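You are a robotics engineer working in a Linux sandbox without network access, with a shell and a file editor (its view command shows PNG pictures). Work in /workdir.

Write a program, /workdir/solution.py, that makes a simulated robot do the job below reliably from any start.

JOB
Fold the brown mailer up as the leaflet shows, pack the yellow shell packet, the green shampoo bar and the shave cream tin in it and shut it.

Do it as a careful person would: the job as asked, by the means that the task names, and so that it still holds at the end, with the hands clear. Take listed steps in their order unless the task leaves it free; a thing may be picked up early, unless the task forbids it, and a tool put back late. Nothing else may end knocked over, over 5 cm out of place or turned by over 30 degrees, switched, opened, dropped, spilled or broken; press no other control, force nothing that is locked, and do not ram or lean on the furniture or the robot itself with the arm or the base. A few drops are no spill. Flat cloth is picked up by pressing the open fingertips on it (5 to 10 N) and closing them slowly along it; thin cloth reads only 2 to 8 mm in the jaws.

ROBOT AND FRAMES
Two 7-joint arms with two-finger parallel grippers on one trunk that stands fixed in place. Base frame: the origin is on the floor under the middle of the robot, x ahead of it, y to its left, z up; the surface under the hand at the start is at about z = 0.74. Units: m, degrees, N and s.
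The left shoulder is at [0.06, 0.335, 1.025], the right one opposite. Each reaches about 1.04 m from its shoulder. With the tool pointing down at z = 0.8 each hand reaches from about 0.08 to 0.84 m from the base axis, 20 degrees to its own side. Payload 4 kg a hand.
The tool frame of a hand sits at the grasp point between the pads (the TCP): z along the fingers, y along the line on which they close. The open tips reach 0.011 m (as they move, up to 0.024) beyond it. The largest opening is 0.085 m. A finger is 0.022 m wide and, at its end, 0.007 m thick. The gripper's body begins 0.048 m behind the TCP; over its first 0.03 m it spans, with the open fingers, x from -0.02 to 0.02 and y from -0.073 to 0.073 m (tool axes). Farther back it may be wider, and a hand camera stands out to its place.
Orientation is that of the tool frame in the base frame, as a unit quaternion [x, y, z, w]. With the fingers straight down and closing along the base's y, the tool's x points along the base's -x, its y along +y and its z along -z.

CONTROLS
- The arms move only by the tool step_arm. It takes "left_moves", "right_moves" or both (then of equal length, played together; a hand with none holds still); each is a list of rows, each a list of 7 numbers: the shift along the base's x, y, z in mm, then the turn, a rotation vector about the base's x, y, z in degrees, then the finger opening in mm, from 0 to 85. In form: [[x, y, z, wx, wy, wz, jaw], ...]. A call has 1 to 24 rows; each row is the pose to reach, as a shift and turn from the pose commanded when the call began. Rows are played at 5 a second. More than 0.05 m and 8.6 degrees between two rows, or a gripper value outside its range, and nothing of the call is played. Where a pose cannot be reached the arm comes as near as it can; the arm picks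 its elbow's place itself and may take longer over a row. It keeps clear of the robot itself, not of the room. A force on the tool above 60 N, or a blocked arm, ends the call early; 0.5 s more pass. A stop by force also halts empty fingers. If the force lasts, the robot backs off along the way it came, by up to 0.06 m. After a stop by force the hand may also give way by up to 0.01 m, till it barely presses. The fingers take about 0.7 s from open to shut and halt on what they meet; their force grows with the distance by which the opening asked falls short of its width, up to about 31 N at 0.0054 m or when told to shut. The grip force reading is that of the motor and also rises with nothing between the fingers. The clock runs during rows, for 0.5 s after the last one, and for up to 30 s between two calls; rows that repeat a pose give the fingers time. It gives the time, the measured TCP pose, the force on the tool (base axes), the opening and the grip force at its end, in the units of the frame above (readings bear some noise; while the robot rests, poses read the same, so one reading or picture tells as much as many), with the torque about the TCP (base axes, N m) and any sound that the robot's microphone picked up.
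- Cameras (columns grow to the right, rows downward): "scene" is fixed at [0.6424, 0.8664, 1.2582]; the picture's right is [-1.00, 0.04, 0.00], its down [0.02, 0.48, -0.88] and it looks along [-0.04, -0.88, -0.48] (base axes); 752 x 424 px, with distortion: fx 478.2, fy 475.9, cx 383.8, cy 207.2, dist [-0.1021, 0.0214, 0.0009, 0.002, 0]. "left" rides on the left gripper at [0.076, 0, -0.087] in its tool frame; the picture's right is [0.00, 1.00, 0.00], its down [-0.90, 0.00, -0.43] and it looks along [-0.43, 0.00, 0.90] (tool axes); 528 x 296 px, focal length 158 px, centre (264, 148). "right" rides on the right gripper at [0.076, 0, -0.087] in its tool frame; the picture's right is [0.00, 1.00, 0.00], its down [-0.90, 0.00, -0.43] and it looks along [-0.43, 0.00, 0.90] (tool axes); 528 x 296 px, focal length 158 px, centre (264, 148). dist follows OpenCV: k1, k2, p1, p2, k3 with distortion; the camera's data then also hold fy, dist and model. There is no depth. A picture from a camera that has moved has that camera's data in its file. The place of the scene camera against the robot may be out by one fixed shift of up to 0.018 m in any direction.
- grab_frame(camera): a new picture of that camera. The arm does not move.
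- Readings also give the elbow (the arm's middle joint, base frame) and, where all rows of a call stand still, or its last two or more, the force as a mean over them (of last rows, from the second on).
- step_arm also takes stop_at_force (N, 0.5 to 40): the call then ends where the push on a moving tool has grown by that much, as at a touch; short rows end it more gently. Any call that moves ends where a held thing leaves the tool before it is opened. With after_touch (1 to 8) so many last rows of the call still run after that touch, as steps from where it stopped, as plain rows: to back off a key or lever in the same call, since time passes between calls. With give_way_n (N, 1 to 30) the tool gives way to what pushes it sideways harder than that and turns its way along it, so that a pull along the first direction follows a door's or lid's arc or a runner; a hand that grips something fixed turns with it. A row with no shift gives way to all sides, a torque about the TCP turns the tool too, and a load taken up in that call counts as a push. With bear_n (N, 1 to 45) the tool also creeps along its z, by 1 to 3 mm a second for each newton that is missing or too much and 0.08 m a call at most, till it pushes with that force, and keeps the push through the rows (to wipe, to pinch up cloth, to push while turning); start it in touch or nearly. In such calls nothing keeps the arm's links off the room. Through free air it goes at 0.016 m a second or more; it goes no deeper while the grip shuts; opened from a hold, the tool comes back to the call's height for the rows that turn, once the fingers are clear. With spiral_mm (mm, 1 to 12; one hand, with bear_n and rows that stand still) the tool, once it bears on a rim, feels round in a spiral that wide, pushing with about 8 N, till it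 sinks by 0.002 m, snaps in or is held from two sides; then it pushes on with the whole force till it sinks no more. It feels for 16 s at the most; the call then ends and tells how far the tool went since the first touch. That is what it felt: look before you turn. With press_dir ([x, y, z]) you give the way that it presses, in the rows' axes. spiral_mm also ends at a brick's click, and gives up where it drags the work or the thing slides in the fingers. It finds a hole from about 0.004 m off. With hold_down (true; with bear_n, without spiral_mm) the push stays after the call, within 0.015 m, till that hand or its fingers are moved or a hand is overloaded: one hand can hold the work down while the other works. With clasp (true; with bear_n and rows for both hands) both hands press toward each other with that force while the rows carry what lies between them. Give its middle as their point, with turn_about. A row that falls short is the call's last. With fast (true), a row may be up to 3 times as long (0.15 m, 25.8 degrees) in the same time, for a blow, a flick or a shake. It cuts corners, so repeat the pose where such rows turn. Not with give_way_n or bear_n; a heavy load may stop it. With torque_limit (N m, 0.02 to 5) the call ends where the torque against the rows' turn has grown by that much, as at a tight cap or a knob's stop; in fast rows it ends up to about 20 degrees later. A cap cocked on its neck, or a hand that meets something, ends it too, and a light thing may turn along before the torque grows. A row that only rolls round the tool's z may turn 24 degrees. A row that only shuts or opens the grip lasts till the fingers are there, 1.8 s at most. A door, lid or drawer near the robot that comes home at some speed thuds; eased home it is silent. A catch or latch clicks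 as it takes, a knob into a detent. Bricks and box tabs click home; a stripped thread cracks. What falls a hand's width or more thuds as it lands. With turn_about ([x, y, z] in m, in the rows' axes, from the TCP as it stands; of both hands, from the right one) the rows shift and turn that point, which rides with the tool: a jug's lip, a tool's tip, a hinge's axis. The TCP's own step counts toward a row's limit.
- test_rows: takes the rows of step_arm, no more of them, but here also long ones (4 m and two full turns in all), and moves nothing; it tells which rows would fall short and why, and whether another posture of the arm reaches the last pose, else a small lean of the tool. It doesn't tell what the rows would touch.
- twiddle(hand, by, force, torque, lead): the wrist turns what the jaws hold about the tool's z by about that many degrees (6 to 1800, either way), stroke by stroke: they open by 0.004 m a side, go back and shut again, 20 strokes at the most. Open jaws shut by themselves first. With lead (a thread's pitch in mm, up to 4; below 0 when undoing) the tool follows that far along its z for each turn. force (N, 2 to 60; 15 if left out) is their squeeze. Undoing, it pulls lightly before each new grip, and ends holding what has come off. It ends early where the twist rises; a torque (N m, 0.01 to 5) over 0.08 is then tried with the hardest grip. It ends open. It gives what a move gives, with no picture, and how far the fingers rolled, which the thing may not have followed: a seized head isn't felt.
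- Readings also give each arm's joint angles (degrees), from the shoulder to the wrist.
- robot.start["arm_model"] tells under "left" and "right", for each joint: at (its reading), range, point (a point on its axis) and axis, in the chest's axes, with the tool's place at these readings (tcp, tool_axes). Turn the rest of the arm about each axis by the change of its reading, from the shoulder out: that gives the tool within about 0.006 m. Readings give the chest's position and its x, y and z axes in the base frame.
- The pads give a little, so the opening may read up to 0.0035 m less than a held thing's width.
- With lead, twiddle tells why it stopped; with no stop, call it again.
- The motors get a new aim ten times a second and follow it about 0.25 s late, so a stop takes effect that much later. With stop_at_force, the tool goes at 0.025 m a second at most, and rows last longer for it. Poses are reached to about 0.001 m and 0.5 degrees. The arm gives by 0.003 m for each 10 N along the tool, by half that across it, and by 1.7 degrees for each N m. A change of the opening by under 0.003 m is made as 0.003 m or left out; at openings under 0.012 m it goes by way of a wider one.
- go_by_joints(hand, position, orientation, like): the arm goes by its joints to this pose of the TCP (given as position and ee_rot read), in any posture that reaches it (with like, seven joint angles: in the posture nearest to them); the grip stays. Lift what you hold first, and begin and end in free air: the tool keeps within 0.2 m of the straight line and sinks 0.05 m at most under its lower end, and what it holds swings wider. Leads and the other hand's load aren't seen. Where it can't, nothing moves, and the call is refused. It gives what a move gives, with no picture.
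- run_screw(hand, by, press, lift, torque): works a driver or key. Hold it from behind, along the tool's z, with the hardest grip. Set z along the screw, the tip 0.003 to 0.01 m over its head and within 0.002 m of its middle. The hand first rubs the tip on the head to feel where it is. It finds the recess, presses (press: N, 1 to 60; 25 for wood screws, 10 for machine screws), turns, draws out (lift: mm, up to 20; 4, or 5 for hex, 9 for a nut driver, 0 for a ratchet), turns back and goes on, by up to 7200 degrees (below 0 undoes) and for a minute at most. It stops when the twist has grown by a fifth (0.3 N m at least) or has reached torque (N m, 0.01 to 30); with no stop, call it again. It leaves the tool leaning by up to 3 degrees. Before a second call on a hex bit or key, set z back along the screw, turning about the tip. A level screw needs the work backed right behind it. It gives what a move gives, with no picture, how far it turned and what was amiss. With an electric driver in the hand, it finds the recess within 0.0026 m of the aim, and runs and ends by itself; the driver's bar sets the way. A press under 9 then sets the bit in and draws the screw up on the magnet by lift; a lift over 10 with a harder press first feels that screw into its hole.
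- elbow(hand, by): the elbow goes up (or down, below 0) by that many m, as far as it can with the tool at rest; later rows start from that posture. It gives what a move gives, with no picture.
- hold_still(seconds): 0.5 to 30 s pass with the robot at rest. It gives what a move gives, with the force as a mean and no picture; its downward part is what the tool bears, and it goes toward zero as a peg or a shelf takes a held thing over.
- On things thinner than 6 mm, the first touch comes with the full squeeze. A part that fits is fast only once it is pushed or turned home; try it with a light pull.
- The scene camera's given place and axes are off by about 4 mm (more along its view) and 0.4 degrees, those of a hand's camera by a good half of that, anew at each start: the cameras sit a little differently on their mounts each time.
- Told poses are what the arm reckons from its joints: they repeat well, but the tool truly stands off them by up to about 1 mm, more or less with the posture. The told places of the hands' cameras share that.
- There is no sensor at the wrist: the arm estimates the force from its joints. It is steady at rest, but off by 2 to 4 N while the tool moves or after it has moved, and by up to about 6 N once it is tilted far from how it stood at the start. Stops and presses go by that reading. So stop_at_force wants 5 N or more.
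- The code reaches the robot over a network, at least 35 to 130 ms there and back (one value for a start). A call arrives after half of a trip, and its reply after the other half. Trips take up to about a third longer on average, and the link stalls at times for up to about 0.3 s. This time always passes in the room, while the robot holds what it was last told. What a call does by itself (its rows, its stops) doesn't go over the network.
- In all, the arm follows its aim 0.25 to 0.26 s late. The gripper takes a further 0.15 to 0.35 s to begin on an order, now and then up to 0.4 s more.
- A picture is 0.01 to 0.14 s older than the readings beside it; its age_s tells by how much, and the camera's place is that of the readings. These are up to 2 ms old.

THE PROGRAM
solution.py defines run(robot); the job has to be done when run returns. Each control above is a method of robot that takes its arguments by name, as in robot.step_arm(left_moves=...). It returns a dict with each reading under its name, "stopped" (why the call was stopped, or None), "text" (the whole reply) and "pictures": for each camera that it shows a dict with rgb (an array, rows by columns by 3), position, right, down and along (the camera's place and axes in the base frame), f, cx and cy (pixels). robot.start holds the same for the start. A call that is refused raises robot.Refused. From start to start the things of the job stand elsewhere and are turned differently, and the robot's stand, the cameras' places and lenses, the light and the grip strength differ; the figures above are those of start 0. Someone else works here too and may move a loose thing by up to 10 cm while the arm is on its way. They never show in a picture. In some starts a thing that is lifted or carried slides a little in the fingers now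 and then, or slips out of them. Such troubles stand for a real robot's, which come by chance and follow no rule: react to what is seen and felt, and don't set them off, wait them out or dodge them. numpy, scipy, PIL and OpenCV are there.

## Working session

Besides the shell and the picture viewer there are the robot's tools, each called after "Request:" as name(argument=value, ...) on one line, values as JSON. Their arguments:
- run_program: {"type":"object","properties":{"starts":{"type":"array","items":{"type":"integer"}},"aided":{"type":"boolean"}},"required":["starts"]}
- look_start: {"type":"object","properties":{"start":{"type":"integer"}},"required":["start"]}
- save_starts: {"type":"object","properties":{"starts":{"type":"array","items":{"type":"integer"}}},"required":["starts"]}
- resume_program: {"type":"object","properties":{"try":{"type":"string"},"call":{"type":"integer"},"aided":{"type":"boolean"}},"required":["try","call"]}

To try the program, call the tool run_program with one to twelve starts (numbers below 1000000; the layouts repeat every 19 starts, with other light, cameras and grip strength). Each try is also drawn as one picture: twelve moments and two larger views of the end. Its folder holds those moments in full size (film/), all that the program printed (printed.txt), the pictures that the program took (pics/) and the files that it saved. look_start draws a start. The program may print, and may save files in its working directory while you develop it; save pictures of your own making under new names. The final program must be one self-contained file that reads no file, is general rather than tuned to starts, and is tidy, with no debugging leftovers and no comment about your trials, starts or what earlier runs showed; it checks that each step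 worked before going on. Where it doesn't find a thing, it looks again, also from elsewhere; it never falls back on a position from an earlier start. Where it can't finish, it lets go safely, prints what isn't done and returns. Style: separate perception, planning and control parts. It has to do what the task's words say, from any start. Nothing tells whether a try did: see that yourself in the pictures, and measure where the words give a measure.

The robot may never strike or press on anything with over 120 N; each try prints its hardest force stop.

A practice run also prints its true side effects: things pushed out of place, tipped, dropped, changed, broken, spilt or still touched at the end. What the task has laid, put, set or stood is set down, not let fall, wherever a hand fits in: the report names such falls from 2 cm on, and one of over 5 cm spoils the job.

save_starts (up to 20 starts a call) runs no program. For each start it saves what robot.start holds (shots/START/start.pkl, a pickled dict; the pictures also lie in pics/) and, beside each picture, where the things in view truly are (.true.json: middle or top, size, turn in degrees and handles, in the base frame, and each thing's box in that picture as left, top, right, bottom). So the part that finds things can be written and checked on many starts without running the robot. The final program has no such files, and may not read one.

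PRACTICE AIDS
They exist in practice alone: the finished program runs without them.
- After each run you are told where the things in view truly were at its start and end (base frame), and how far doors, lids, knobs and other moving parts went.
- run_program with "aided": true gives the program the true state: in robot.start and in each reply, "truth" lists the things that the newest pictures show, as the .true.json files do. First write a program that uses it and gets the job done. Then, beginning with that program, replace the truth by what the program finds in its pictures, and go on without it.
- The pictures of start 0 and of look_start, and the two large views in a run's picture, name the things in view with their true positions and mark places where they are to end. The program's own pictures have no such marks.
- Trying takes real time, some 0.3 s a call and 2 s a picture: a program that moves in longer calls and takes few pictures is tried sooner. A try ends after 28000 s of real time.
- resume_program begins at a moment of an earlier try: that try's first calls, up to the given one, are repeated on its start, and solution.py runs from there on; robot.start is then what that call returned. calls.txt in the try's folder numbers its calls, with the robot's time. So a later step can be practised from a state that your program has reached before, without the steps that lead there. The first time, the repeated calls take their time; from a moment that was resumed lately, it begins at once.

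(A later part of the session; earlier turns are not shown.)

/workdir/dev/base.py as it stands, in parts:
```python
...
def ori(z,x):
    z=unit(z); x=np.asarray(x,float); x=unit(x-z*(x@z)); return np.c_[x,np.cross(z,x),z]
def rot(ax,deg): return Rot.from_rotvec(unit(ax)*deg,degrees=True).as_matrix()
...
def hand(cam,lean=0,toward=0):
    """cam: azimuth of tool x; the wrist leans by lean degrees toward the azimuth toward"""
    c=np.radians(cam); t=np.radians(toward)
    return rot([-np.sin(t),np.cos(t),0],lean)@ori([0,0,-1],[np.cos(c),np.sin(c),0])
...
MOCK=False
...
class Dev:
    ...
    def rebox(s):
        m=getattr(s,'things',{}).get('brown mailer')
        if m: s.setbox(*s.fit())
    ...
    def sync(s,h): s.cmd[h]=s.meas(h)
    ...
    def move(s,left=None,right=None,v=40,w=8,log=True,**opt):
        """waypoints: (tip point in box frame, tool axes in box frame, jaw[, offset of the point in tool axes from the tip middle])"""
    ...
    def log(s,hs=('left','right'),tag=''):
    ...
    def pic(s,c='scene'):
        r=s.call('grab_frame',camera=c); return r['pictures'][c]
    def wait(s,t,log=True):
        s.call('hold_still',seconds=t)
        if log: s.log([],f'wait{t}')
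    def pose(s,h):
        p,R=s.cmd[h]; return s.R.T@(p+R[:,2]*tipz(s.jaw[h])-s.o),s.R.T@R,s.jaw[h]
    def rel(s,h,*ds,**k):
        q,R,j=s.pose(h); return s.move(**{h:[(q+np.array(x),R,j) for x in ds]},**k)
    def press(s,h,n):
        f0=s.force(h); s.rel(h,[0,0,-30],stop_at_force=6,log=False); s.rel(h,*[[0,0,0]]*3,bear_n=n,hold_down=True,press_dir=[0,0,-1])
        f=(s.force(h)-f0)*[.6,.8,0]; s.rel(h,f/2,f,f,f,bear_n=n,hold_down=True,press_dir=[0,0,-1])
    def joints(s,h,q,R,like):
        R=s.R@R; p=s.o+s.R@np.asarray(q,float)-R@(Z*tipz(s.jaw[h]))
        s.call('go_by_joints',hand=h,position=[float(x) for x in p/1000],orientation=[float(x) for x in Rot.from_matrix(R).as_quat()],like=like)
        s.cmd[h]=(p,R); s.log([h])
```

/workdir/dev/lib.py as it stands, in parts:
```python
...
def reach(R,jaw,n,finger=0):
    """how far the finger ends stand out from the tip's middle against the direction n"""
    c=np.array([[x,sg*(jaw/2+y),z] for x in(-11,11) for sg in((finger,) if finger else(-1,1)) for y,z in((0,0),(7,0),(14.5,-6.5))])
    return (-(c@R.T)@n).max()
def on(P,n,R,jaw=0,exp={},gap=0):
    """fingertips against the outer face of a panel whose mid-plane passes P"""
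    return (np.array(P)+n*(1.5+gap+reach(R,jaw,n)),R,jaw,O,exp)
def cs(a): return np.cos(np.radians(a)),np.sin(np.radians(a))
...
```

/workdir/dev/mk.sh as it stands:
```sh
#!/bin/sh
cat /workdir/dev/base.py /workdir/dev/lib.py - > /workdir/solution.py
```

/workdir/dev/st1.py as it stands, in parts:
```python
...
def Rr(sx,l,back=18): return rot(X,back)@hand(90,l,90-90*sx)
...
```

```bash
cd /workdir; ls runs | tail -8; for r in 032 033 034; do echo == $r; cat runs/${r}*/printed.txt | tr -s ' ' | cut -c1-260 | tail -22; done; ls runs/034*/pics runs/034*/film
```

```text
027_start12
028_start12
029_start12
030_start12
031_start12
032_start12
033_start12
034_start12
== 032
#1 248s r: tip[84.7 -5.8 63.9] F[0. -0.7 8.5] w33 box[0. 0.] -91.0/0 RT84 RI40 RO90 RFE91 LFE83 LBE80 RBE94 F84 B83
#2 249s r: tip[82.7 -8.3 49.8] F[-1.3 -1.7 2.8] w37 box[0. 0.] -91.0/0 RT87 RI53 RO90 RFE90 LFE83 RBE92 LBE80 F84 B84
#3 250s r: tip[81.8 -9. 34.6] F[-1.3 -1.9 0.2] w40 box[0. 0.] -91.0/0 RI54 RT90 RO89 RFE89 RBE89 LFE83 LBE80 F84 B84
#4 252s r: tip[83.8 -8.4 24.] F[-0.9 -0.2 0.7] w37 box[-0.2 0.] -91.7/0 RI63 RO89 RFE90 RT91 RBE90 LFE83 LBE80 F84 B84 LT1
#5 253s r: tip[88.2 -8.8 20.7] F[-2.2 -1. -1.8] w28 box[-0.2 0.] -91.7/0 RI72 RO89 RFE90 RT91 RBE90 LFE83 LBE80 F84 B84 LT1
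#6 254s r: tip[90.1 -9. 22.3] F[-5. -0.8 -2.4] w21 box[-0.2 0.] -91.7/0 RI87 RO89 RFE89 RT81 RBE89 LFE83 LBE80 F84 B84 LT1
#7 256s r: tip[95.7 -8.8 24.2] F[-2.2 -0.6 -1.9] w9 box[1. 0.] -91.0/0 RI110 RO90 RFE90 RT70 RBE90 LFE83 LBE80 F84 B84
 lost 0
#9 257s r: tip[95.2 -8.4 27.2] F[-0.1 -0.2 -2.6] w11 box[1. 0.] -91.0/0 RI102 RO90 RFE90 RT77 RBE90 LFE83 LBE80 F84 B84
#10 258s r: tip[95.2 -8.2 21.9] F[0.4 -0.7 -1.7] w11 box[1. 0.] -91.0/0 RI102 RO90 RFE90 RT77 RBE90 LFE83 LBE80 F84 B84
#11 259s r: tip[94.8 -8.5 15.7] F[-0.1 -1.1 -1.5] w11 box[0.8 0.] -91.7/0 RI102 RO90 RFE90 RT77 RBE90 LFE83 LBE80 F84 B84 LT1
#12 260s r: tip[95.5 -8.2 9.8] F[-0.7 -0.8 -1.4] w11 box[0.8 0.] -91.7/0 RO90 RI102 RFE90 RT78 RBE90 LFE83 LBE80 F84 B84 LT1
#13 262s r: tip[94.9 -7.8 10.3] F[-0.7 -1. -1.3] w24 box[0.8 0.] -91.7/0 RO90 RI102 RFE90 RT78 RBE90 LFE83 LBE80 F84 B84 LT1
#14 263s r: tip[95.8 -30.3 110.9] F[0. -0.5 -0.6] w24 box[1. 0.] -91.0/0 LFE83 LBE80 RT78 F84 B84 RFE90 RI102 RO90 RBE90
== 033
#8 282s r: tip[50.7 -5.6 7.] F[0.5 -0.2 -0.7] w14 box[0. 0.] -91.0/0 RI86 RO90 RFE90 RBE90 RT93 F88 B88 LT1 LID-7
#10 284s r: tip[50.1 -5. 2.1] F[6.9 -6.4 26.5] w15 box[0. 0.] -91.0/0 RI86 RO90 RFE90 RBE90 RT93 F88 B88 LT1 LID-7
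#11 286s r: tip[49.9 -5.5 2.1] F[2.3 -1.3 29.4] w14 box[0. 0.] -91.0/0 RI86 RO90 RFE90 RBE90 RT93 F88 B88 LT1 LID-7
#13 288s l: tip[-257.5 -1.6 0.3] F[-7.6 -1.5 1.6] w14 box[-0.2 0.1] -91.4/0 RI86 RO90 RFE90 RBE90 RT93 F88 B88 LT1 LID-7
#14 292s l: tip[-255.6 -2.3 6.3] F[-9.2 -1.6 0.7] w14 box[0. 0.] -91.0/0 RI86 RO90 LI5 RFE90 RBE90 RT93 F88 B88 LT5 LID-7
#15 294s l: tip[-254.7 0.9 4.5] F[-8.1 -2. 0.7] w13 box[-0. 1.] -91.0/0 RI86 RO90 LI5 RFE90 RBE90 RT93 F88 B88 LT5 LID-7
#16 298s l: tip[-245.5 2.9 8.7] F[-1.2 -1.4 -0.7] w14 box[-0. 1.] -91.0/0 RI86 RO90 LI4 RFE90 RBE90 RT93 F88 B88 LT4 LO6 LID-7
#17 300s l: tip[-198.1 0.4 82.8] F[-2.7 -2.4 0.4] w0 box[-0. 1.] -91.0/0 LI8 RI86 RO90 RFE90 RBE90 RT93 F88 LT9 B88 LO37
 lost 0
#19 302s l: tip[-106.6 -0.5 60.8] F[-6.4 -1.7 1.3] w0 box[-0. 1.] -91.0/0 RI86 LO90 RO90 RFE90 LFE90 RBE90 LBE90 RT93 F88
#20 304s wait2 box[-0. 1.] -91.0/0 RI86 LO90 RO90 RFE90 LFE90 RBE90 LBE90 RT93 F88
#21 307s l: tip[-108.1 -8.5 96.4] F[-1.9 -0.9 1.4] w0 box[-0. 1.] -91.0/0 LI1 RI86 LT2 RO90 RFE90 RBE90 RT93 F88 LO87 B88 LFE89
#22 310s l: tip[-87.9 -6.5 69.8] F[-1.9 -0.7 4.] w27 box[-0. 1.] -91.0/0 LT92 RI86 LI8 RO90 RFE90 LO90 LFE90 RBE90 RT93 LBE90 F88
#23 313s l: tip[-82. -7.4 28.7] F[1.4 1. 1.9] w36 box[-0. 1.] -91.0/0 LI50 LO90 LFE90 LT99 RI86 RO90 LBE90 RFE90 RBE90 RT93 F88
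#24 315s l: tip[-93.6 -8.8 28.] F[3.3 0.7 0.6] w15 box[0. 0.] -91.0/0 LI101 LFE90 LO90 LT72 RI86 RO90 LBE90 RFE90 RBE90 RT93 F88
#25 316s l: tip[-93.6 -8.7 28.] F[2.8 -4.9 20.1] w15 box[0. 0.] -91.0/0 LI101 LFE90 LO90 LT72 RI86 RO90 LBE90 RFE90 RBE90 RT93 F88
#26 319s l: tip[-94.7 -30.7 101.] F[-0.1 0.6 0.8] w24 box[0. 0.] -91.0/0 RI86 RO90 RFE90 RBE90 LT71 RT93 F88 B88 LFE90 LI104 LO90
#27 320s l: tip[-93.2 -3.1 86.1] F[-0.5 1.2 2.6] w0 box[0. 0.] -91.0/0 LT71 RI86 RO90 RFE90 RBE90 RT93 LI104 LO90 F88 LFE90 B88
#28 323s l: tip[-93. -3. 78.4] F[-2. -4.4 21.8] w0 box[0. 0.] -91.0/0 LT71 RI86 RO90 RFE90 RBE90 LI103 RT93 LO90 LFE90 F88 LBE90
['time_s: 323.1', "left joints allow a turn about the tool's z of: [260.0, -190.0]"]
#29 324s l: tip[-93.5 -16.9 98.1] F[-0.2 -0.6 0.3] w0 box[0. 0.] -91.0/0 RI86 RO90 RFE90 LT71 RBE90 RT93 F88 B88 LI104 LFE90 LO90
#30 326s l: tip[-150.4 -41.8 147.6] F[-0.5 -1.3 1.] w85 r: tip[204.6 -45.5 137.6] F[0. -0.2 -1.4] w85 box[1. -1.] -91.0/0 LI61 LT53 LFE85 RT93 LO51 LBE85 RFE90 RO90 RI86
== 034
 lost 6
#2 317s l: tip[-88.6 -8.6 20.6] F[6. -0.3 -2.2] w26 box[0. 0.] -91.0/0 LI72 LO89 LFE90 LT92 RI86 RO90 LBE90 RBE90 RT93 F88 B88
#3 319s l: tip[-93.4 -8.1 27.3] F[7. 0.4 -3.6] w22 box[-2. -0.] -91.0/0 LI85 LO89 LFE90 LT83 RI86 RO90 LBE90 RBE90 RT93 F88 B88
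#4 320s l: tip[-100.3 -8. 32.6] F[8.9 1.3 -2.9] w20 box[-4. -0.1] -92.0/0 LI100 LT73 LO90 LFE90 RI86 RO90 LBE90 RBE90 RT93 F88 B88
#5 322s l: tip[-99.2 -6.5 21.8] F[8.2 0. 10.6] w20 box[-4. -0.1] -92.0/0 LO90 LI101 LFE90 LT73 RI86 RO90 LBE90 RBE90 RT93 F88 B88
#6 324s l: tip[-94. -20.2 99.7] F[-0.8 -0. 0.6] w23 box[-4. -0.1] -92.0/0 RI86 RO90 LT72 RBE90 RT93 F88 B88 LFE90 LI101 LO90 LBE90
#7 325s l: tip[-93.7 -3.1 85.4] F[0. -0.8 2.] w0 box[-4. -0.1] -92.0/0 LT72 RI86 RO90 RBE90 RT93 LI101 LO90 F88 LFE90 B88 LBE90
#8 328s l: tip[-93.9 -3.1 75.3] F[-0.3 -4.4 22.8] w0 box[-4. -0.1] -92.0/0 LI59 RI86 LT56 RO90 RBE90 RT93 LFE88 LO70 F88 LBE88 B88
#9 329s l: tip[-92.5 -15.8 98.6] F[-0.1 0.9 0.4] w0 box[-4. -0.1] -92.0/0 RI86 RO90 LI58 RBE90 RT93 F88 B88 LT56 LFE85 LO51 LBE85
 lost 1
#11 333s l: tip[-150.7 -40.4 150.4] F[-1.3 1. 0.3] w85 r: tip[199.4 -39.4 149.7] F[-0.5 -0.9 -1.5] w85 box[-1. -2.] -92.0/0 LI58 LT56 LFE85 LO51 RT93 LBE85 RO90 RI86 RBE90 LID-7
runs/034_start12/film:
00_262s.png
01_278s.png
02_278s.png
03_294s.png
04_294s.png
05_310s.png
06_310s.png
07_328s.png
08_328s.png
09_333s.png
10_333s.png
11_333s.png

runs/034_start12/pics:
191_left.json
191_left.png
192_right.json
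192_right.png
193_scene.json
193_scene.png
```

```bash
cd /workdir; sed -n '/^def run/,$p' runs/031*/solution.py; sed -n '/^def roll2/,$p' runs/032*/solution.py;  sed -n '/^def roll2/,$p' runs/033*/solution.py | head -50; cat dev/shape.py dev/mock.py
```

```text
def run(robot):
    d=Dev(robot); Dev.Q=False
    R=aim(0,(-.35,.42,.84))
    if MOCK:
        start(d); front(d); back(d); print('====='); d.move(left=[on(*wall(1,120,60,0),R,0,{'B':120})])
    d.jaw['right']=85
    crease(d,'left',1,0,R)
    R2=aim(0,(-.6,.45,.66)); R3=aim(0,(-.5,-.2,.84))
    d.move(left=[on(*wall(1,60,60,-30),R,0,{'B':90}),([-190,110,60],R2,0),([-190,0,90],aim(0,(-.6,0,.8)),0),([-60,-95,95],R3,0),on(*wall(-1,66,62,-20),R3,0)])
    d.move(left=[on(*wall(-1,a,62,-20),R3,0,{'F':a}) for a in (85,100,112)])
    crease(d,'left',-1,-20,R3)
    d.move(left=[([-30,-85,100],R3,0),([-190,-60,100],R3,0),([-200,40,60],R2,0)])
    print('ears'); all_ears(d); print('chain'); chain(d,1); roll(d,1)
def roll2(d,sx):
    h='right' if sx>0 else 'left'; y=-8
    for a in((122,22,10),(132,32,5),(142,45,0),(152,52,0),(162,50,0),(171,47,0),(179,44,0)):
        d.move(**{h:[rollpt(sx,*a)]},v=10)
    for z in (28,22,16,10): d.move(**{h:[([sx*94.8,y,z],Rr(sx,0),12)]},v=3)
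    d.move(**{h:[([sx*94.8,y,10],Rr(sx,0),24)]*3})
    d.move(**{h:[([sx*94.8,-30,110],Rr(sx,0),24)]})
def all_ears(d):
    ears(d,-1,(1,-1))
    hold_floor(d,1)
    d.move(right=[([200,0,50],hand(0,20,0),85),([210,-20,90],hand(90,10,0),40),([210,0,60],hand(180,25,0),0),([210,30,50],hand(180,45,0),0)]); d.sync('right')
    ears(d,1,(1,-1))
def crease(d,h,sy,x,R,N=28):
    name='FB'[sy>0]
    d.move(**{h:[on(*wall(sy,a,60,x),R,0,{name:a}) for a in (120,128,135,140,146)]})
    for i in range(3): d.rel(h,*[[0,0,0]]*18,bear_n=N,press_dir=[0,-.36*sy,-.93])
    d.exp[name]=160
    d.move(**{h:[on(*wall(sy,a,60,x),R,0,{name:max(a,90)}) for a in (150,135,120,100,80)]})
def run(robot):
    d=Dev(robot); Dev.Q=False; d.jaw['left']=14
    roll2(d,1)
def roll2(d,sx):
    h='right' if sx>0 else 'left'; y=-8
    d.move(**{h:[rollpt(sx,*a) for a in((122,22,10),(132,32,5),(142,45,0),(152,52,0))]},v=6)
    d.move(**{h:[rollpt(sx,*a) for a in((162,50,0),(162,50,0),(171,47,0),(171,47,0),(179,44,0),(179,44,0),(179,44,0))]},v=6)
    d.move(**{h:[([sx*94.8,y,27],Rr(sx,0),12)]*2+[([sx*94.8,y,20],Rr(sx,0),12)]},v=4)
    d.move(**{h:[([sx*94.8,y,20],Rr(sx,0),24)]*3+[([sx*94.8,-30,100],Rr(sx,0),24)]})
def seat(d,sx):
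    h='right' if sx>0 else 'left'
    d.move(**{h:[([sx*93,-15,100],Rr(sx,0),0)]*2+[([sx*93,-3,86],Rr(sx,0),0)]}); d.sync(h)
    r=d.rel(h,*[[0,0,0]]*12,bear_n=22,press_dir=[0,0,-1]); print([l for l in r['text'].split('\n') if not l.startswith(('left_','right_','chest'))])
    d.move(**{h:[([sx*93,-15,100],Rr(sx,0),0)]})
def swap(d):
    d.move(left=[([-48,-4,60],hand(180),14),([-48,-12,100],hand(180),14),([-220,-25,100],hand(180),14),([-250,-25,80],hand(90),15),([-262,-5,60],hand(0),15)],
           right=[([93,-15,100],Rr(1,0),14)]*2+[([93,-15,100],hand(0),14),([48,-12,100],hand(0),14)])
    d.rebox(); d.sync('left')
    d.move(right=[([48,-4,60],hand(0),14),([48,-4,12],hand(0),14)]); d.sync('right'); d.press('right',30)
def all_ears(d):
    ears(d,-1,(1,-1))
    hold_floor(d,1)
    d.move(right=[([200,0,50],hand(0,20,0),85),([210,-20,90],hand(90,10,0),40),([210,0,60],hand(180,25,0),0),([210,30,50],hand(180,45,0),0)]); d.sync('right')
    ears(d,1,(1,-1))
def crease(d,h,sy,x,R,N=28):
    name='FB'[sy>0]
    d.move(**{h:[on(*wall(sy,a,60,x),R,0,{name:a}) for a in (120,128,135,140,146)]})
    for i in range(3): d.rel(h,*[[0,0,0]]*18,bear_n=N,press_dir=[0,-.36*sy,-.93])
    d.exp[name]=160
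    d.move(**{h:[on(*wall(sy,a,60,x),R,0,{name:max(a,90)}) for a in (150,135,120,100,80)]})
def run(robot):
    d=Dev(robot); Dev.Q=False; d.jaw['left']=14
    if MOCK:
        start(d); front(d); back(d); all_ears(d); chain(d,1); roll(d,1); print('=====')
    seat(d,1); swap(d); chain(d,-1); roll(d,-1); seat(d,-1)
    d.move(left=[([-150,-40,150],Rr(-1,0),85)],right=[([48,-4,60],hand(0),14),([48,-12,100],hand(0),14),([200,-40,150],hand(0),85)])
import numpy as np, cv2
from scipy.spatial.transform import Rotation as Rot
from scipy.spatial import ConvexHull
X,Y,Z=np.eye(3)
def rot(ax,deg): return Rot.from_rotvec(np.asarray(ax,float)/np.linalg.norm(ax)*deg,degrees=True).as_matrix()
def tipz(jaw):
    y=37.0-(85.4-jaw)/2
    return np.sqrt(57.5**2-y*y)-44.0+11.0
def boxv(x0,x1,y0,y1,z0,z1): return np.array([[x,y,z] for x in(x0,x1) for y in(y0,y1) for z in(z0,z1)],float)
def link(a,b,r,hx):
    t=np.arange(8)*np.pi/4
    return np.array([[x,c[0]+r*np.cos(u),c[1]+r*np.sin(u)] for c in (a,b) for u in t for x in(-hx,hx)])
def cyl(r,z0,z1): return np.array([[r*np.cos(u),r*np.sin(u),z] for u in np.arange(12)*np.pi/6 for z in(z0,z1)])
class Poly:
    def __init__(s,name,V):
        s.name=name; h=ConvexHull(V); s.V=V[h.vertices]; s.eq=np.unique(np.round(h.equations,5),axis=0)
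        s.faces=[]; pts=[]
        for e in s.eq:
            f=s.V[abs(s.V@e[:3]+e[3])<.02]
            if len(f)<3: continue
            c=f.mean(0); u=f[0]-c; u/=np.linalg.norm(u); v=np.cross(e[:3],u)
            f=f[np.argsort(np.arctan2((f-c)@v,(f-c)@u))]; s.faces.append(f)
            for a,b in zip(f,np.roll(f,1,0)):
                n=int(np.linalg.norm(a-b)/3)+1; pts.append(a+(b-a)*np.arange(n)[:,None]/n)
        s.pts=np.unique(np.round(np.vstack(pts),1),axis=0); s.c=s.V.mean(0); s.r=np.linalg.norm(s.V-s.c,axis=1).max()
    def sd(s,P): return (P@s.eq[:,:3].T+s.eq[:,3]).max(1)
_H={}
def hand_parts(jaw):
    jaw=round(jaw)
    if jaw in _H: return _H[jaw]
    t=tipz(jaw); h=jaw/2; P=[]
    ang=np.arctan2(t-11+44,37-(85.4-jaw)/2)-np.arctan2(44,37)
    de=(30.6+31.5*np.cos(ang)+4.1*np.sin(ang),-83.5+31.5*np.sin(ang)-4.1*np.cos(ang))
    for sg,n in ((1,'+'),(-1,'-')):
        m=np.array([1,sg,1])
        P+= [Poly('pad'+n,boxv(-11,11,h,h+7,t-37.5,t)*m),Poly('back'+n,boxv(-11,11,h+7,h+14.5,t-42,t-6.5)*m),
             Poly('foll'+n,link((h+7.5,t-44.5),(h+25.5,t-51),6.5,13.5)*m),Poly('spring'+n,link((13.2,-77.5),(h+7.5,t-44.5),6.5,19.5)*m),
             Poly('coup'+n,link((h+25.5,t-51),de,6.5,11)*m),Poly('drv'+n,link((30.6,-83.5),de,6.5,6)*m)]
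    P+=[Poly('palm',np.vstack([boxv(-15,15,-16,16,-64,-63),boxv(-17,17,-43,43,-92,-88),cyl(37.5,-105,-104)])),Poly('wrist',cyl(39,-250,-104)),
        Poly('wrist2',cyl(46,-355,-250)),Poly('camera',np.array([[x,y,z] for x,z in((100,-111),(90,-87),(66,-97),(77,-122)) for y in(-13,13)],float)),
        Poly('stalk',np.array([[x,y,z] for x,z in((36,-125),(36,-135),(72,-108),(72,-116)) for y in(-8,8)],float)),
        Poly('vision',boxv(35,80,-46,46,-168,-142)),Poly('backbox',boxv(-57,-33,-19,19,-127,-86))]
    _H[jaw]=P; return P
T=3.0
def rect(x0,x1,y0,y1): return [(x0,y0),(x1,y0),(x1,y1),(x0,y1)]
def mir(p,sx,sy): return [(x*sx,y*sy) for x,y in p]
EAR=[(95,61.5),(146,61.5),(150,65),(150,112),(125,126),(95,127.5)]
WING=[(87,131),(100,134),(120,145),(135,160),(150,180),(150,216),(87,238)]
PANELS={'base':(None,None,None,rect(-98.3,98.3,-59,59)),
 'F':('base',(0,-59),(-1,0,0),rect(-95,95,-130,-59)),'B':('base',(0,59),(1,0,0),rect(-95,95,59,130)),
 'LID':('B',(0,130),(1,0,0),rect(-87,87,130,244.6)),
 'T':('LID',(0,244.6),(1,0,0),[(-83,244.6),(83,244.6),(83,290),(77,304),(64,309),(-64,309),(-77,304),(-83,290)])}
for n,sx in(('L',-1),('R',1)):
    ax=(0,-sx,0)
    PANELS[n+'FE']=('F',(95*sx,0),ax,mir(EAR,sx,-1)); PANELS[n+'BE']=('B',(95*sx,0),ax,mir(EAR,sx,1))
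    PANELS[n+'O']=('base',(98.3*sx,0),ax,mir(rect(98.3,169.2,-60,60),sx,1))
    PANELS[n+'T']=(n+'O',(169.2*sx,0),ax,mir(rect(169.2,176.2,-56,56),sx,1))
    PANELS[n+'I']=(n+'T',(176.2*sx,0),ax,mir([(176.2,-55.5),(245.5,-53),(245.5,53),(176.2,55.5)],sx,1))
    PANELS[n+'W']=('LID',(87*sx,0),ax,mir(WING,sx,1))
PP={k:Poly(k,np.array([[x,y,z] for x,y in v[3] for z in(0,T)],float)) for k,v in PANELS.items()}
def frames(ang):
    F={}
    for k,(par,pv,ax,_) in PANELS.items():
        if par is None: F[k]=(np.eye(3),np.zeros(3)); continue
        R,t=F[par]; r=rot(ax,ang.get(k,0)); p=np.array([*pv,T/2]); F[k]=(R@r,t+R@(p-r@p))
    return F
def box_bodies(ang): return [(PP[k],R,t) for k,(R,t) in frames(ang).items()]
def hand_bodies(p,R,jaw): return [(P,R,p) for P in hand_parts(jaw)]
def dist(a,b,far=15):
    (A,Ra,ta),(B,Rb,tb)=a,b
    if np.linalg.norm(Ra@A.c+ta-Rb@B.c-tb)>A.r+B.r+far: return 1e3
    R=Rb.T@Ra; t=Rb.T@(ta-tb)
    V=A.V@R.T+t
    if (V@B.eq[:,:3].T+B.eq[:,3]).min(0).max()>far: return 1e3
    return min(B.sd(A.pts@R.T+t).min(),A.sd((B.pts-t)@R).min())
def near(As,Bs,lim=3):
    out=[]
    for a in As:
        for b in Bs:
            d=dist(a,b,lim+1)
            if d<lim: out.append((round(float(d),1),a[0].name,b[0].name))
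    return sorted(out)
def low(As): return min((round(float((P.V@R.T+t)[:,2].min()),1),P.name) for P,R,t in As)
def render(groups,az=-70,el=25,c=(0,20,90),s=1.0,size=(520,420)):
    a,e=np.radians([az,el]); v=np.array([np.cos(a)*np.cos(e),np.sin(a)*np.cos(e),np.sin(e)]); r=np.array([-np.sin(a),np.cos(a),0]); u=np.cross(v,r)
    W,H=size; im=np.full((H,W,3),235,np.uint8); zb=np.full((H,W),-1e9); gx,gy=np.meshgrid(np.arange(W),np.arange(H))
    for bodies,col in groups:
        for P,R,t in bodies:
            for f in P.faces:
                f=f@R.T+t-c; n=np.cross(f[1]-f[0],f[2]-f[0]); n/=np.linalg.norm(n)+1e-9
                if n@v<=1e-3: continue
                q=np.c_[W/2+s*f@r,H/2-s*f@u]; m=np.zeros((H,W),np.uint8); qi=np.round(q).astype(np.int32)
                cv2.fillConvexPoly(m,qi,1); cv2.polylines(m,[qi],True,2)
                k=np.linalg.lstsq(np.c_[q,np.ones(len(q))],f@v,rcond=None)[0]; i=m>0
                z=np.clip(k[0]*gx[i]+k[1]*gy[i]+k[2],(f@v).min(),(f@v).max()); ok=z>zb[i]-.3
                ys,xs=gy[i][ok],gx[i][ok]; zb[ys,xs]=z[ok]
                im[ys,xs]=(np.array(col)*(0.6+0.4*abs(n@np.array([.3,-.5,.81]))))*np.where(m[ys,xs]==2,.55,1)[:,None]
    return im
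import sys,pickle,json,numpy as np,importlib.util
sys.path.insert(0,'/workdir/dev')
from kin import *; import shape as S
class Mock:
    class Refused(Exception): pass
    def __init__(s,start=0,q=None,things=None):
        d=pickle.load(open(f'/workdir/shots/{start}/start.pkl','rb')); s.A=arms(start); s.d=d
        s.q=q or {h:np.array(d[h+'_joint angles']) for h in s.A}; s.cmd={h:s.A[h].fk(s.q[h])[:2] for h in s.A}; s.jaw={h:85 for h in s.A}
        s.things=things or [x for x in json.load(open(f'/workdir/shots/{start}/pics/000_scene.true.json'))['things'] if 'now' not in x]
        s.t=0; s.n=0; s.start=dict(d,**s.reply()); s.start['pictures']=d['pictures']
    def reply(s,text='',stopped=None):
        r={'stopped':stopped,'text':'time_s: 0'+text,'time_s':s.t,'truth':s.things,'pictures':{}}
        for h in s.A:
            p,R=s.cmd[h]; r.update({h+'_position':list(p/1000),h+'_ee_rot':list(Rot.from_matrix(R).as_quat()),h+'_wrist_force':[0,0,0],h+'_mean force':[0,0,0],h+'_gripper_width':s.jaw[h]/1000,h+'_finger_force':0,h+'_joint angles':list(np.round(s.q[h]))})
        return r
    def bodies(s,h): return S.hand_bodies(*s.cmd[h],s.jaw[h])
    def step_arm(s,left_moves=None,right_moves=None,**o):
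        s.n+=1; M={h:np.array(m,float) for h,m in(('left',left_moves),('right',right_moves)) if m is not None}; c0=dict(s.cmd); warn={}; hit={}
        for i in range(len(next(iter(M.values())))):
            s.t+=.2
            for h,m in M.items():
                p=c0[h][0]+m[i,:3]; R=Rot.from_rotvec(m[i,3:6],degrees=True).as_matrix()@c0[h][1]
                lo=S.low(S.hand_bodies(p,R,m[i,6]))
                if 'stop_at_force' in o and lo[0]<743 and p[2]<s.cmd[h][0][2]-.5:
                    p[2]+=743-lo[0]; s.cmd[h]=(p,R); return s.reply(stopped='changed by as much')
                s.q[h],e,a=s.A[h].ik(s.q[h],p,R); s.cmd[h]=(p,R); s.jaw[h]=m[i,6]
                if e>2 or a>1: warn[h+' reach']=f'{h} reach row {i} {e:.0f}mm {a:.0f}deg q={np.round(s.q[h])}'
                if lo[0]<738 or (lo[0]<748 and lo[1][:3] not in('pad','bac')): warn[h+' low']=f'{h} low {lo} row {i}'
                el=s.A[h].fk(s.q[h])[2][3]
                if el[2]<900: warn[h+' elbow']=f'{h} elbow {np.round(el)}'
            if getattr(s,'exp',None):
                e0,e1,t=s.exp[i]; ang={k:e0.get(k,0)*(1-t)+v*t for k,v in e1.items()}; o_,R_=s.box
                B=[(P,R_@R,o_+R_@p) for P,R,p in S.box_bodies(ang)]; s.B=B
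                for h in s.A:
                    for dd,a,b in S.near(s.bodies(h),B,2):
                        if a[:4] in('pad+','pad-','back') and a!='backbox' and (dd>-1.5 or not ang): continue
                        key=h[0]+':'+a+'/'+b
                        if key not in hit or dd<hit[key][0]: hit[key]=(dd,i)
            n=S.near(s.bodies('left'),s.bodies('right'),10)
            if n and n[0][0]<warn.get('d',(99,))[0]: warn['d']=n[0]+(i,)
        s.t+=.5
        old=getattr(s,'old',{}); s.old=dict(hit); hit={k:v for k,v in hit.items() if k not in old or v[0]<old[k][0]-1}
        if warn or hit: print('   MOCK',s.n,*warn.values(),*[f'{k}={v[0]}@{v[1]}' for k,v in sorted(hit.items(),key=lambda x:x[1])[:7]])
        return s.reply()
    def go_by_joints(s,hand,position,orientation,like=None):
        s.n+=1; p=np.array(position)*1000; R=Rot.from_quat(orientation).as_matrix()
        s.q[hand],e,a=s.A[hand].ik(like if like is not None else s.q[hand],p,R,200); s.cmd[hand]=(p,R); s.t+=4
        if e>2: print('   MOCK gbj short',e)
        return s.reply()
    def elbow(s,hand,by): s.n+=1; s.t+=2; s.q[hand]=s.A[hand].raised(s.q[hand]); print('   MOCK elbow',s.n,hand); return s.reply()
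    def hold_still(s,seconds): s.n+=1; s.t+=seconds; return s.reply()
    def grab_frame(s,camera): s.n+=1; return {'pictures':{camera:s.d['pictures'][camera]},'stopped':None,'text':''}
if __name__=='__main__':
    sp=importlib.util.spec_from_file_location('sol','/workdir/solution.py'); m=importlib.util.module_from_spec(sp); sp.loader.exec_module(m)
    m.MOCK=int(sys.argv[2]) if len(sys.argv)>2 else 1; r=Mock(int(sys.argv[1]) if len(sys.argv)>1 else 0); m.run(r); print('time',r.t,{h:np.round(r.q[h]) for h in r.q})
```

```bash
cd /workdir; cat > /tmp/run.txt <<'EOF'
def run(robot):
    d=Dev(robot); Dev.Q=False; d.jaw['right']=14; sx=-1; h='left'; y=-8; R=Rr(sx,0)
    def at(z,j,c=None): return ([sx*(100.8-(c or j)/2),y,z],R,j)
    d.move(**{h:[at(14,36),at(10,30)]},v=4)
    d.move(**{h:[at(10,24),at(11,20),at(11,20)]},v=4)
    d.move(**{h:[at(11,14,16),at(11,14,16),at(11,14,16)]},v=4)
    d.move(**{h:[at(11,0,12)]*6},v=4)
    print(d.r[h+'_finger_force'],d.r[h+'_gripper_width'])
    d.move(**{h:[at(15,0,10)]*6},v=1)
    print(d.r[h+'_finger_force'],d.r[h+'_gripper_width'])
    d.rel(h,*[[0,0,0]]*18,bear_n=40,press_dir=[0,0,-1])
    d.move(**{h:[at(11,24,10)]*4},v=4)
    d.move(**{h:[([sx*94.8,-30,110],R,24)]})
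EOF
cat dev/st1.py /tmp/run.txt | dev/mk.sh; tail -8 runs/033*/calls.txt | cut -c1-200; sed -n 135,141p runs/033*/calls.txt | cut -c1-200
```

```text
138 313.1 s step_arm
139 315.0 s step_arm
140 316.4 s step_arm
141 319.0 s step_arm
142 320.1 s step_arm
143 323.1 s step_arm
144 324.1 s step_arm
145 326.4 s step_arm
135 304.5 s hold_still
136 307.4 s step_arm
137 310.2 s step_arm
138 313.1 s step_arm
139 315.0 s step_arm
140 316.4 s step_arm
141 319.0 s step_arm
```

Request:
resume_program(try="033_start12", call=138, aided=true)

```text
start 12: the program ran to its end; ended at 330 s after 9 calls; force stops 0; side effects: kit box is still touched; kit box front is still touched; picture: runs/035_start12/film.png
truly, at the start (base frame, m): brown mailer middle [0.478, 0.144, 0.741], turned -90.0 degrees; yellow shell packet middle [0.511, -0.252, 0.756], turned 84.0 degrees; brown mailer inside top [0.482, 0.144, 0.743], turned -90.0 degrees; green shampoo bar middle [0.591, -0.26, 0.756], turned 84.0 degrees; shave cream tin middle [0.67, -0.268, 0.756], turned 84.0 degrees; brown goods board middle [0.591, -0.26, 0.744], turned 84.0 degrees; brown mailer front wall middle [0.384, 0.145, 0.741], turned to 0.0 degrees (shut 90.0, open 0.0); brown mailer right front ear middle [0.384, 0.024, 0.741], turned to -0.0 degrees (shut 90.0, open 0.0); brown mailer right outer wall middle [0.477, 0.01, 0.741], turned to -0.0 degrees (shut 90.0, open 0.0); brown mailer back wall middle [0.573, 0.144, 0.741], turned to -0.0 degrees (shut 90.0, open 0.0); brown mailer right inner wall middle [0.477, -0.067, 0.741], turned to 0.0 degrees (shut 90.0, open 0.0); brown mailer left front ear middle [0.386, 0.266, 0.741], turned to -0.0 degrees (shut 90.0, open 0.0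); brown mailer left outer wall middle [0.479, 0.278, 0.741], turned to -0.0 degrees (shut 90.0, open 0.0); brown mailer right wall top middle [0.477, -0.028, 0.741], turned to 0.0 degrees (shut 90.0, open 0.0); brown mailer right back ear middle [0.571, 0.023, 0.741], turned to 0.0 degrees (shut 90.0, open 0.0); brown mailer left back ear middle [0.572, 0.265, 0.741], turned to 0.0 degrees (shut 90.0, open 0.0)
truly, at the end (base frame, m): brown mailer middle [0.474, 0.141, 0.741], turned -92.0 degrees; yellow shell packet middle [0.511, -0.252, 0.756], turned 84.0 degrees; brown mailer inside top [0.478, 0.141, 0.743], turned -92.0 degrees; green shampoo bar middle [0.591, -0.26, 0.756], turned 84.0 degrees; brown mailer right inner wall middle [0.472, 0.05, 0.777], turned to 86.4 degrees (shut 90.0, open 0.0); brown mailer right outer wall middle [0.471, 0.043, 0.777], turned to 89.6 degrees (shut 90.0, open 0.0); brown mailer right back ear middle [0.504, 0.045, 0.776], turned to 89.5 degrees (shut 90.0, open 0.0); brown mailer right wall top middle [0.471, 0.046, 0.812], turned to 93.0 degrees (shut 90.0, open 0.0); brown mailer left wall top middle [0.477, 0.237, 0.812], turned to 92.9 degrees (shut 90.0, open 0.0); brown mailer front wall middle [0.414, 0.143, 0.777], turned to 89.1 degrees (shut 90.0, open 0.0); brown mailer back wall middle [0.533, 0.14, 0.777], turned to 89.1 degrees (shut 90.0, open 0.0); brown mailer left inner wall middle [0.476, 0.233, 0.777], turned to 86.5 degrees (shut 90.0, open 0.0); brown mailer left outer wall middle [0.477, 0.24, 0.777], turned to 89.6 degrees (shut 90.0, open 0.0); brown mailer left lid wing middle [0.545, 0.253, 0.87], turned to 0.0 degrees (shut 90.0, open 0.0); brown mailer lid middle [0.542, 0.14, 0.869],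 turned to -6.9 degrees (shut 90.0, open 0.0); brown mailer right lid wing middle [0.539, 0.026, 0.869], turned to 0.0 degrees (shut 90.0, open 0.0)
truly, parts that move: brown mailer front wall turns from 90 (shut) to 0 (open) degrees: 0 at the start, 0 to 89.1 on the way, 89.1 at the end; brown mailer right front ear turns from 90 (shut) to 0 (open) degrees: -0 at the start, -0 to -0 on the way, -0 at the end; brown mailer right outer wall turns from 90 (shut) to 0 (open) degrees: -0 at the start, -0 to 89.6 on the way, 89.6 at the end; brown mailer back wall turns from 90 (shut) to 0 (open) degrees: -0 at the start, -0 to 89.1 on the way, 89.1 at the end; brown mailer right inner wall turns from 90 (shut) to 0 (open) degrees: 0 at the start, 0 to 86.4 on the way, 86.4 at the end; brown mailer left front ear turns from 90 (shut) to 0 (open) degrees: -0 at the start, -0 to 90 on the way, 89.5 at the end; brown mailer left outer wall turns from 90 (shut) to 0 (open) degrees: -0 at the start, -0 to 90.3 on the way, 89.6 at the end; brown mailer right wall top turns from 90 (shut) to 0 (open) degrees: 0 at the start, 0 to 93.1 on the way, 93 at the end
#1 315s l: tip[-85.1 -8.3 12.7] F[-0.3 -1.2 10.4] w32 box[0. 0.] -91.0/0 LI64 LO90 LFE90 LT97 RI86 RO90 RBE90 RT93 F88 B88 LID-7
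#2 316s l: tip[-89. -8.2 13.6] F[2.7 -0.1 7.1] w22 box[0. 0.] -91.0/0 LI88 LO90 LFE90 LT80 RI86 RO90 RBE90 RT93 F88 B88 LID-7
   ! heard: click, click
   lost 1
#4 319s l: tip[-93.2 -8.2 10.5] F[1. -0.1 1.3] w14 box[0. 0.] -91.0/0 LI98 LO90 LFE90 LT81 RI86 RO90 RBE90 RT93 F89 B89 LID-7
#5 320s l: tip[-95.2 -8.5 11.] F[0.5 -2.3 1.6] w9 box[0. 0.] -91.0/0 LO90 LI99 LFE90 LT81 RI86 RO90 RBE90 RT93 F89 B89 LID-7
42.1 0.0091
#6 323s l: tip[-95.7 -8.1 12.2] F[2.3 -0.4 -6.5] w9 box[0. 0.] -92.0/0 LO90 LI99 LFE90 LT81 RI86 RO90 RBE90 RT93 F89 B89 LID-7
41.4 0.0091
#7 327s l: tip[-95.8 -7.7 10.7] F[-2.2 -11.5 40.] w9 box[0. 0.] -92.0/0 LO90 LI99 LFE90 LT82 RI86 RO90 RBE90 RT93 F89 B89 LID-7
#8 329s l: tip[-95.7 -8.3 8.5] F[2. 1. 3.9] w24 box[0. 0.] -92.0/0 LFE90 LI86 LO90 RI86 LT93 RO90 RBE90 RT93 F89 B89 LID-7
#9 330s l: tip[-96. -33.5 104.8] F[-1.6 -0. -0.9] w24 box[0. 0.] -92.0/0 RI86 RO90 RBE90 RT93 LT93 F89 B89 LFE90 LI86 LO90 LID-7
```

```bash
cd /workdir
cat > dev/st2.py <<'EOF'
GOODS=[('yellow shell packet',52,17),('green shampoo bar',45,16),('shave cream tin',54,16)]
def pack(d,i,things):
    name,w,hgt=GOODS[i]; t=things[name]; c=d.R.T@(np.array(t['centre'])*1000-d.o)
    az=(t['yaw']-np.degrees(np.arctan2(d.R[1,0],d.R[0,0]))-120)%180+120
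    R=hand(az); z=3+sum(g[2] for g in GOODS[:i]); G=hand(270)
    d.move(right=[([c[0],c[1],120],R,w+14),([c[0],c[1],40],R,w+14),([c[0],c[1],40],R,w+14)],log=False); d.sync('right')
    d.move(right=[([c[0],c[1],11],R,w+14)],v=15,log=False)
    d.move(right=[([c[0],c[1],11],R,j) for j in (w+6,w-3,w-3,w-3,w-3)]); print(d.r['right_finger_force'],d.r['right_gripper_width'])
    j=w-3
    d.move(right=[([c[0],c[1],30],R,j),([c[0],c[1],115],R,j),([180,-20,115],G,j),([0,-8,115],G,j),([0,0,85],G,j)],v=30)
    d.move(right=[([0,0,z+14],G,j),([0,4,z+9],G,j)],v=15,log=False)
    d.move(right=[([0,4,z-3],G,j)],v=3,stop_at_force=6)
    q=d.pose('right')[0]
    d.move(right=[(q,G,w+4),(q,G,w+10),(q,G,w+10),(q+[0,-2,20],G,w+10),([0,-8,115],G,w+10)],v=25)
    print({k:(d.R.T@(np.array(d.things[k]['centre'])*1000-d.o),d.things[k]['yaw']) for k,_,_ in GOODS if k in d.things})
def rim(d,sx,N=25):
    h='right' if sx>0 else 'left'; az=90-90*sx; R=hand(az,25,az)
    d.move(**{h:[([sx*150,-20,110],R,60),([sx*102,-18,95],R,60),([sx*102,-18,82],R,60)]}); d.sync(h); d.press(h,N)
def lidf(L):
    c,s=cs(L); return np.array([0,60,72.5]),np.array([0,-s,c]),np.array([0,-c,-s])
def tuckpt(L,T,a,x):
    o,u,n=lidf(L); _,v,m=lidf(L+T); return o+u*114.6+v*a+X*x,-m
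def tuck(d,sx,top=120):
    h='right' if sx>0 else 'left'; L=-8
    def at(T,x,j): return (tuckpt(L,T,35,sx*x)[0],rot(X,L+T)@ori([-sx,0,0],Z),j,O,{'T':T})
    d.move(**{h:[at(0,170,40),at(0,100,40)]},log=False); d.sync(h)
    d.move(**{h:[at(0,56,40),at(0,56,20),at(0,56,0),at(0,56,0),at(0,56,0),at(0,56,0)]})
    d.move(**{h:[at(T,56,0) for T in np.linspace(0,top,9)]},w=6); d.wait(2)
    d.move(**{h:[at(T,56,0) for T in np.linspace(top,70,4)]+[at(70,56,35)]*4+[at(70,100,35),at(70,170,35)]})
def wing(d,sx):
    h='right' if sx>0 else 'left'; az=90-90*sx; R=hand(az+180,65,az); W='LR'[sx>0]+'W'
    o,u,n=lidf(-8); H=o+u*48+X*sx*87; f=1 if R[1,1]<0 else -1; j=46
    def at(a,r=38,gap=0):
        c,s=cs(a); m=X*sx*s-n*c
        return (H+r*(X*sx*c+n*s)+m*(1.5+gap+reach(R,0,m,f)),R,j,[0,f*j/2,0],{W:a})
    def pinch(x,jaw,back,a): return (H-X*sx*x-n*(1.5+back),R,jaw,[0,-f*jaw/2,0],{W:a})
    a=at(0,gap=15)
    d.move(**{h:[(a[0]+[sx*60,0,15],*a[1:]),a]},log=False); d.sync(h)
    d.move(**{h:[at(a) for a in (0,15,30,45,60,75,90)]},v=8)
    d.move(**{h:[pinch(15,j,7,118),pinch(30,j-4,3,132)]},v=8)
    d.move(**{h:[pinch(32,jj,0,a) for jj,a in((32,140),(22,150),(12,160),(0,162),(0,162))]}); d.wait(6); d.log([h])
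    d.move(**{h:[pinch(32,20,0,150),pinch(30,40,3,132),pinch(30,j,7,128),pinch(10,j,7,110),pinch(-15,j,7,95),pinch(-80,j,7,95)]},v=15)
def shut(d,h,x=0):
    R=hand(90,22,270)
    def at(L,T,a=32,gap=0): return on(*tuckpt(L,T,a,x),R,0,{'LID':L+1,'T':T},gap)
    a=at(-8,68,gap=15)
    d.move(**{h:[(a[0]+Z*20,*a[1:]),a]},log=False); d.sync(h)
    d.move(**{h:[at(*p) for p in((-8,68),(-3,78),(5,85),(15,90),(25,95))]},v=8)
    d.move(**{h:[at(*p,gap=-2) for p in((35,102),(45,108),(52,110))]},v=8)
    d.move(**{h:[at(*p,gap=-2) for p in((58,110),(64,109))]},v=5)
    d.move(**{h:[at(*p,gap=-1) for p in((68,106),(73,103))]},v=5)
EOF
cat > /tmp/run.txt <<'EOF'
ASM=dict(F=89,B=89,LO=90,RO=90,LT=90,RT=90,LI=90,RI=90,LFE=90,RFE=90,LBE=90,RBE=90,LID=-7)
def run(robot):
    d=Dev(robot); Dev.Q=True; d.jaw['right']=14; things=dict(d.things)
    if MOCK:
        d.joints('left',[-96,-33,105],Rr(-1,0),[0,30,-30,85,20,70,-30]); d.joints('right',[48,-4,3],hand(0),[0,30,-30,85,20,70,-90])
    d.exp.update(ASM)
    d.move(left=[([-150,-40,130],Rr(-1,0),40),([-220,-30,130],hand(180,25,180),60)],right=[([48,-4,60],hand(0),14),([48,-15,110],hand(0),14)])
    d.sync('right'); d.sync('left'); d.rebox()
    d.move(right=[([220,-30,130],hand(0),60),([280,-30,160],hand(100),60),([280,-30,160],hand(200),60)]); things.update(d.things)
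    for i in range(3): pack(d,i,things)
    d.pic('right'); d.rebox()
    d.move(right=[([0,-20,150],hand(270),60),([200,-20,200],hand(250),40),([230,30,220],hand(180,50,0),40)])
    rim(d,-1); d.rebox(); tuck(d,1); wing(d,1); d.pic('scene')
    d.move(right=[([200,-20,130],hand(180,25,0),60),([200,-20,130],hand(90,25,0),60)],left=[([-110,-18,95],hand(180,25,180),60),([-200,-20,130],hand(180,25,180),60)])
    d.sync('left'); d.rebox(); rim(d,1); d.rebox()
    d.move(left=[([-220,0,150],hand(90,25,180),46),([-220,50,140],hand(0,50,180),46)])
    wing(d,-1); d.pic('scene')
    d.move(left=[([-200,20,230],hand(45,30,180),0),([-120,0,260],hand(90,22,270),0)])
    shut(d,'left'); d.pic('scene')
EOF
cat dev/st1.py dev/st2.py /tmp/run.txt | dev/mk.sh; python3 dev/mock.py 12 2 2>&1 | cut -c1-230
```

```text
#1 l [-96. -33. 105.] q6,21,-15,130,40,17,-55
#2 r [48. -4.  3.] q37,56,-18,72,18,54,-148
#3 l [-220.  -30.  130.] q-39,31,-21,106,-16,55,-60 r [ 48. -15. 110.] q37,48,-20,69,16,66,-147
   MOCK elbow 5 right
#5 r [280. -30. 160.] q22,25,-6,100,3,55,11
#6 r [280. -30. 160.] q10,27,-23,99,12,56,72
#9 r [396.  33.  11.] q2,42,-11,103,13,35,63
0 0.049
#11 r [ 0.  0. 85.] q35,59,-35,57,31,72,115
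#13 r [0. 4. 3.] q35,65,-33,60,33,64,113
#14 r [ -0.  -8. 115.] q35,56,-36,57,30,75,115
{'yellow shell packet': (array([396.,  33.,  16.]), 84.0), 'green shampoo bar': (array([404., 113.,  16.]), 84.0), 'shave cream tin': (array([412., 192.,  16.]), 84.0)}
   MOCK 15 r:spring+/RW=-5.9@4 r:coup+/RW=-5.6@4 r:foll+/RW=-4.3@4 r:back+/RW=-2.4@5 r:foll+/LID=0.3@3
#17 r [404. 113.  11.] q-0,49,-13,87,14,46,66
0 0.042
#19 r [ 0.  0. 85.] q34,59,-36,57,32,73,114
#21 r [ 0.  4. 17.] q34,64,-34,59,34,66,113
#22 r [ -0.  -8. 115.] q35,56,-37,56,31,75,114
{'yellow shell packet': (array([396.,  33.,  16.]), 84.0), 'green shampoo bar': (array([404., 113.,  16.]), 84.0), 'shave cream tin': (array([412., 192.,  16.]), 84.0)}
   MOCK 23 r:coup+/T=-6.0@3 r:spring+/RW=-6.0@3 r:foll+/LID=-5.8@3 r:coup+/LID=-5.5@3 r:foll+/RW=-5.5@3 r:drv+/T=-5.4@3 r:back+/RW=-2.9@3
#25 r [412. 192.  11.] q-1,58,-15,67,16,57,69
0 0.051
#27 r [ 0.  0. 85.] q34,59,-37,57,33,73,114
#29 r [ 0.  4. 33.] q34,63,-36,59,34,68,113
#30 r [ -0.  -8. 115.] q34,57,-38,57,32,75,114
{'yellow shell packet': (array([396.,  33.,  16.]), 84.0), 'green shampoo bar': (array([404., 113.,  16.]), 84.0), 'shave cream tin': (array([412., 192.,  16.]), 84.0)}
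   MOCK elbow 33 right
#33 r [212.9  -0.4 207.3] q13,29,-5,88,-24,66,123
#34 r [230.  30. 220.] q-6,31,-7,101,-55,63,124
#35 l [-102.  -18.   82.] q-24,35,-23,113,-19,38,-70
   MOCK 36 l:back-/LO=-2.5@0 l:pad+/LBE=-2.3@0
#37 l [-102.  -18.   52.] q-24,39,-23,114,-19,34,-68
#38 l [-102.  -18.   52.] q-24,39,-23,114,-19,34,-68
   MOCK elbow 40 right
#40 r [188.8  63.6 220.1] q-5,49,-1,98,-78,81,141
   MOCK 42 r:pad+/T=-1.7@3
#42 r [ 56.   80.8 220.6] q3,60,-11,93,-93,78,146
   MOCK 43 right reach row 23 90mm 28deg q=[  71.  100.  108.  113. -173.  115.  173.] r:pad-/T=-1.6@22 r:drv-/RW=-1.4@23 r:coup-/RW=-1.3@23
   MOCK 44 right reach row 0 89mm 30deg q=[  72.  103.  112.  115. -173.  115.  173.] r:drv-/RW=-3.0@0 r:foll-/RW=1.4@0
#44 r [ 56.   43.5 172.9] q72,103,112,115,-173,115,173
#45
   MOCK 46 right reach row 17 111mm 21deg q=[  23.   65.   45.   75. -110.  115.  173.] r:pad+/T=-1.6@7
#46 r [170.   45.  202.4] q23,65,45,75,-110,115,173
   MOCK 47 right reach row 4 8mm 2deg q=[  27.   66.   51.   97. -109.  115.  173.]
   MOCK elbow 48 right
#48 r [177.8  89.1 162.2] q27,66,51,97,-109,115,173
   MOCK elbow 50 right
#50 r [179.6  97.5 154.1] q-0,55,4,96,-84,78,172
   MOCK 52 r:back-/RW=-1.5@1
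#52 r [ 93.1  52.1 125.3] q12,52,4,101,-88,66,150
   MOCK 53 r:pad-/RW=-1.5@3 r:spring+/LID=0.0@4 r:spring+/RW=1.0@4 r:foll+/LID=1.6@4
#53 r [ 57.   50.1 119.4] q15,53,2,99,-91,63,149
   MOCK 54 r:spring+/RW=-2.7@2 r:spring+/LID=-2.4@0 r:pad+/RW=-2.3@2 r:pad+/LID=-2.1@0 r:pad-/LID=-2.0@3 r:foll+/LID=-1.4@0 r:foll+/RW=-0.9@2
#54 r [ 55.   68.2 119.8] q15,54,3,96,-89,64,146
#55
#55 r [ 55.   68.2 119.8] q15,54,3,96,-89,64,146
#56 r [167.   52.1 118.8] q5,52,7,102,-82,72,153
   MOCK 58 l:pad-/LO=-3.2@1 l:pad+/LO=-2.9@1 l:back+/LO=-2.2@0 l:pad+/LT=-2.0@1 l:pad-/LT=-2.0@1 l:back+/LT=-1.5@0
#58 l [-200.  -20.  130.] q-36,31,-21,106,-16,54,-62 r [200. -20. 130.] q47,33,41,108,-58,57,27
#59 r [102. -18.  82.] q61,46,50,103,-73,60,-65
   MOCK 60 r:back+/RO=-2.5@0 r:pad-/RBE=-2.3@0
#61 r [102. -18.  52.] q60,49,48,104,-77,58,-61
#62 r [102. -18.  52.] q60,49,48,104,-77,58,-61
#63 l [-220.   50.  140.] q-64,73,-74,82,19,72,91
   MOCK 65 l:back+/LW=-1.5@1
   MOCK elbow 66 left
#66 l [-104.7   55.4  124.8] q-26,55,-1,91,-56,82,149
#67 l [-93.1  52.1 125.3] q-25,55,-1,92,-56,80,149
   MOCK 68 l:pad+/LW=-1.5@3 l:spring-/LID=0.0@4 l:spring-/LW=1.0@4 l:foll-/LID=1.6@4
#68 l [-57.   50.1 119.4] q-22,54,-3,96,-59,76,150
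   MOCK 69 l:spring-/LW=-2.7@2 l:spring-/LID=-2.4@0 l:pad-/LW=-2.3@2 l:pad-/LID=-2.1@0 l:pad+/LID=-2.0@3 l:foll-/LID=-1.4@0 l:foll-/LW=-0.9@2
#69 l [-55.   68.2 119.8] q-22,55,-3,92,-59,77,148
#70
#70 l [-55.   68.2 119.8] q-22,55,-3,92,-59,77,148
#71 l [-167.    52.1  118.8] q-31,58,-0,85,-51,87,149
#73 l [-120.    0.  260.] q31,2,19,114,6,43,-15
#75 l [ -0.  -17.7 163. ] q48,15,18,120,15,28,-44
#76 l [ -0.  -47.7 115.1] q54,19,21,128,20,17,-53
#77 l [ -0.  -56.   92.1] q56,22,24,131,21,12,-56
#78 l [ -0.  -62.2  74.8] q58,25,25,133,21,7,-57
time 171.49999999999926 {'left': array([ 58.,  25.,  25., 133.,  21.,   7., -57.]), 'right': array([ 60.,  49.,  48., 104., -77.,  58., -61.])}
```

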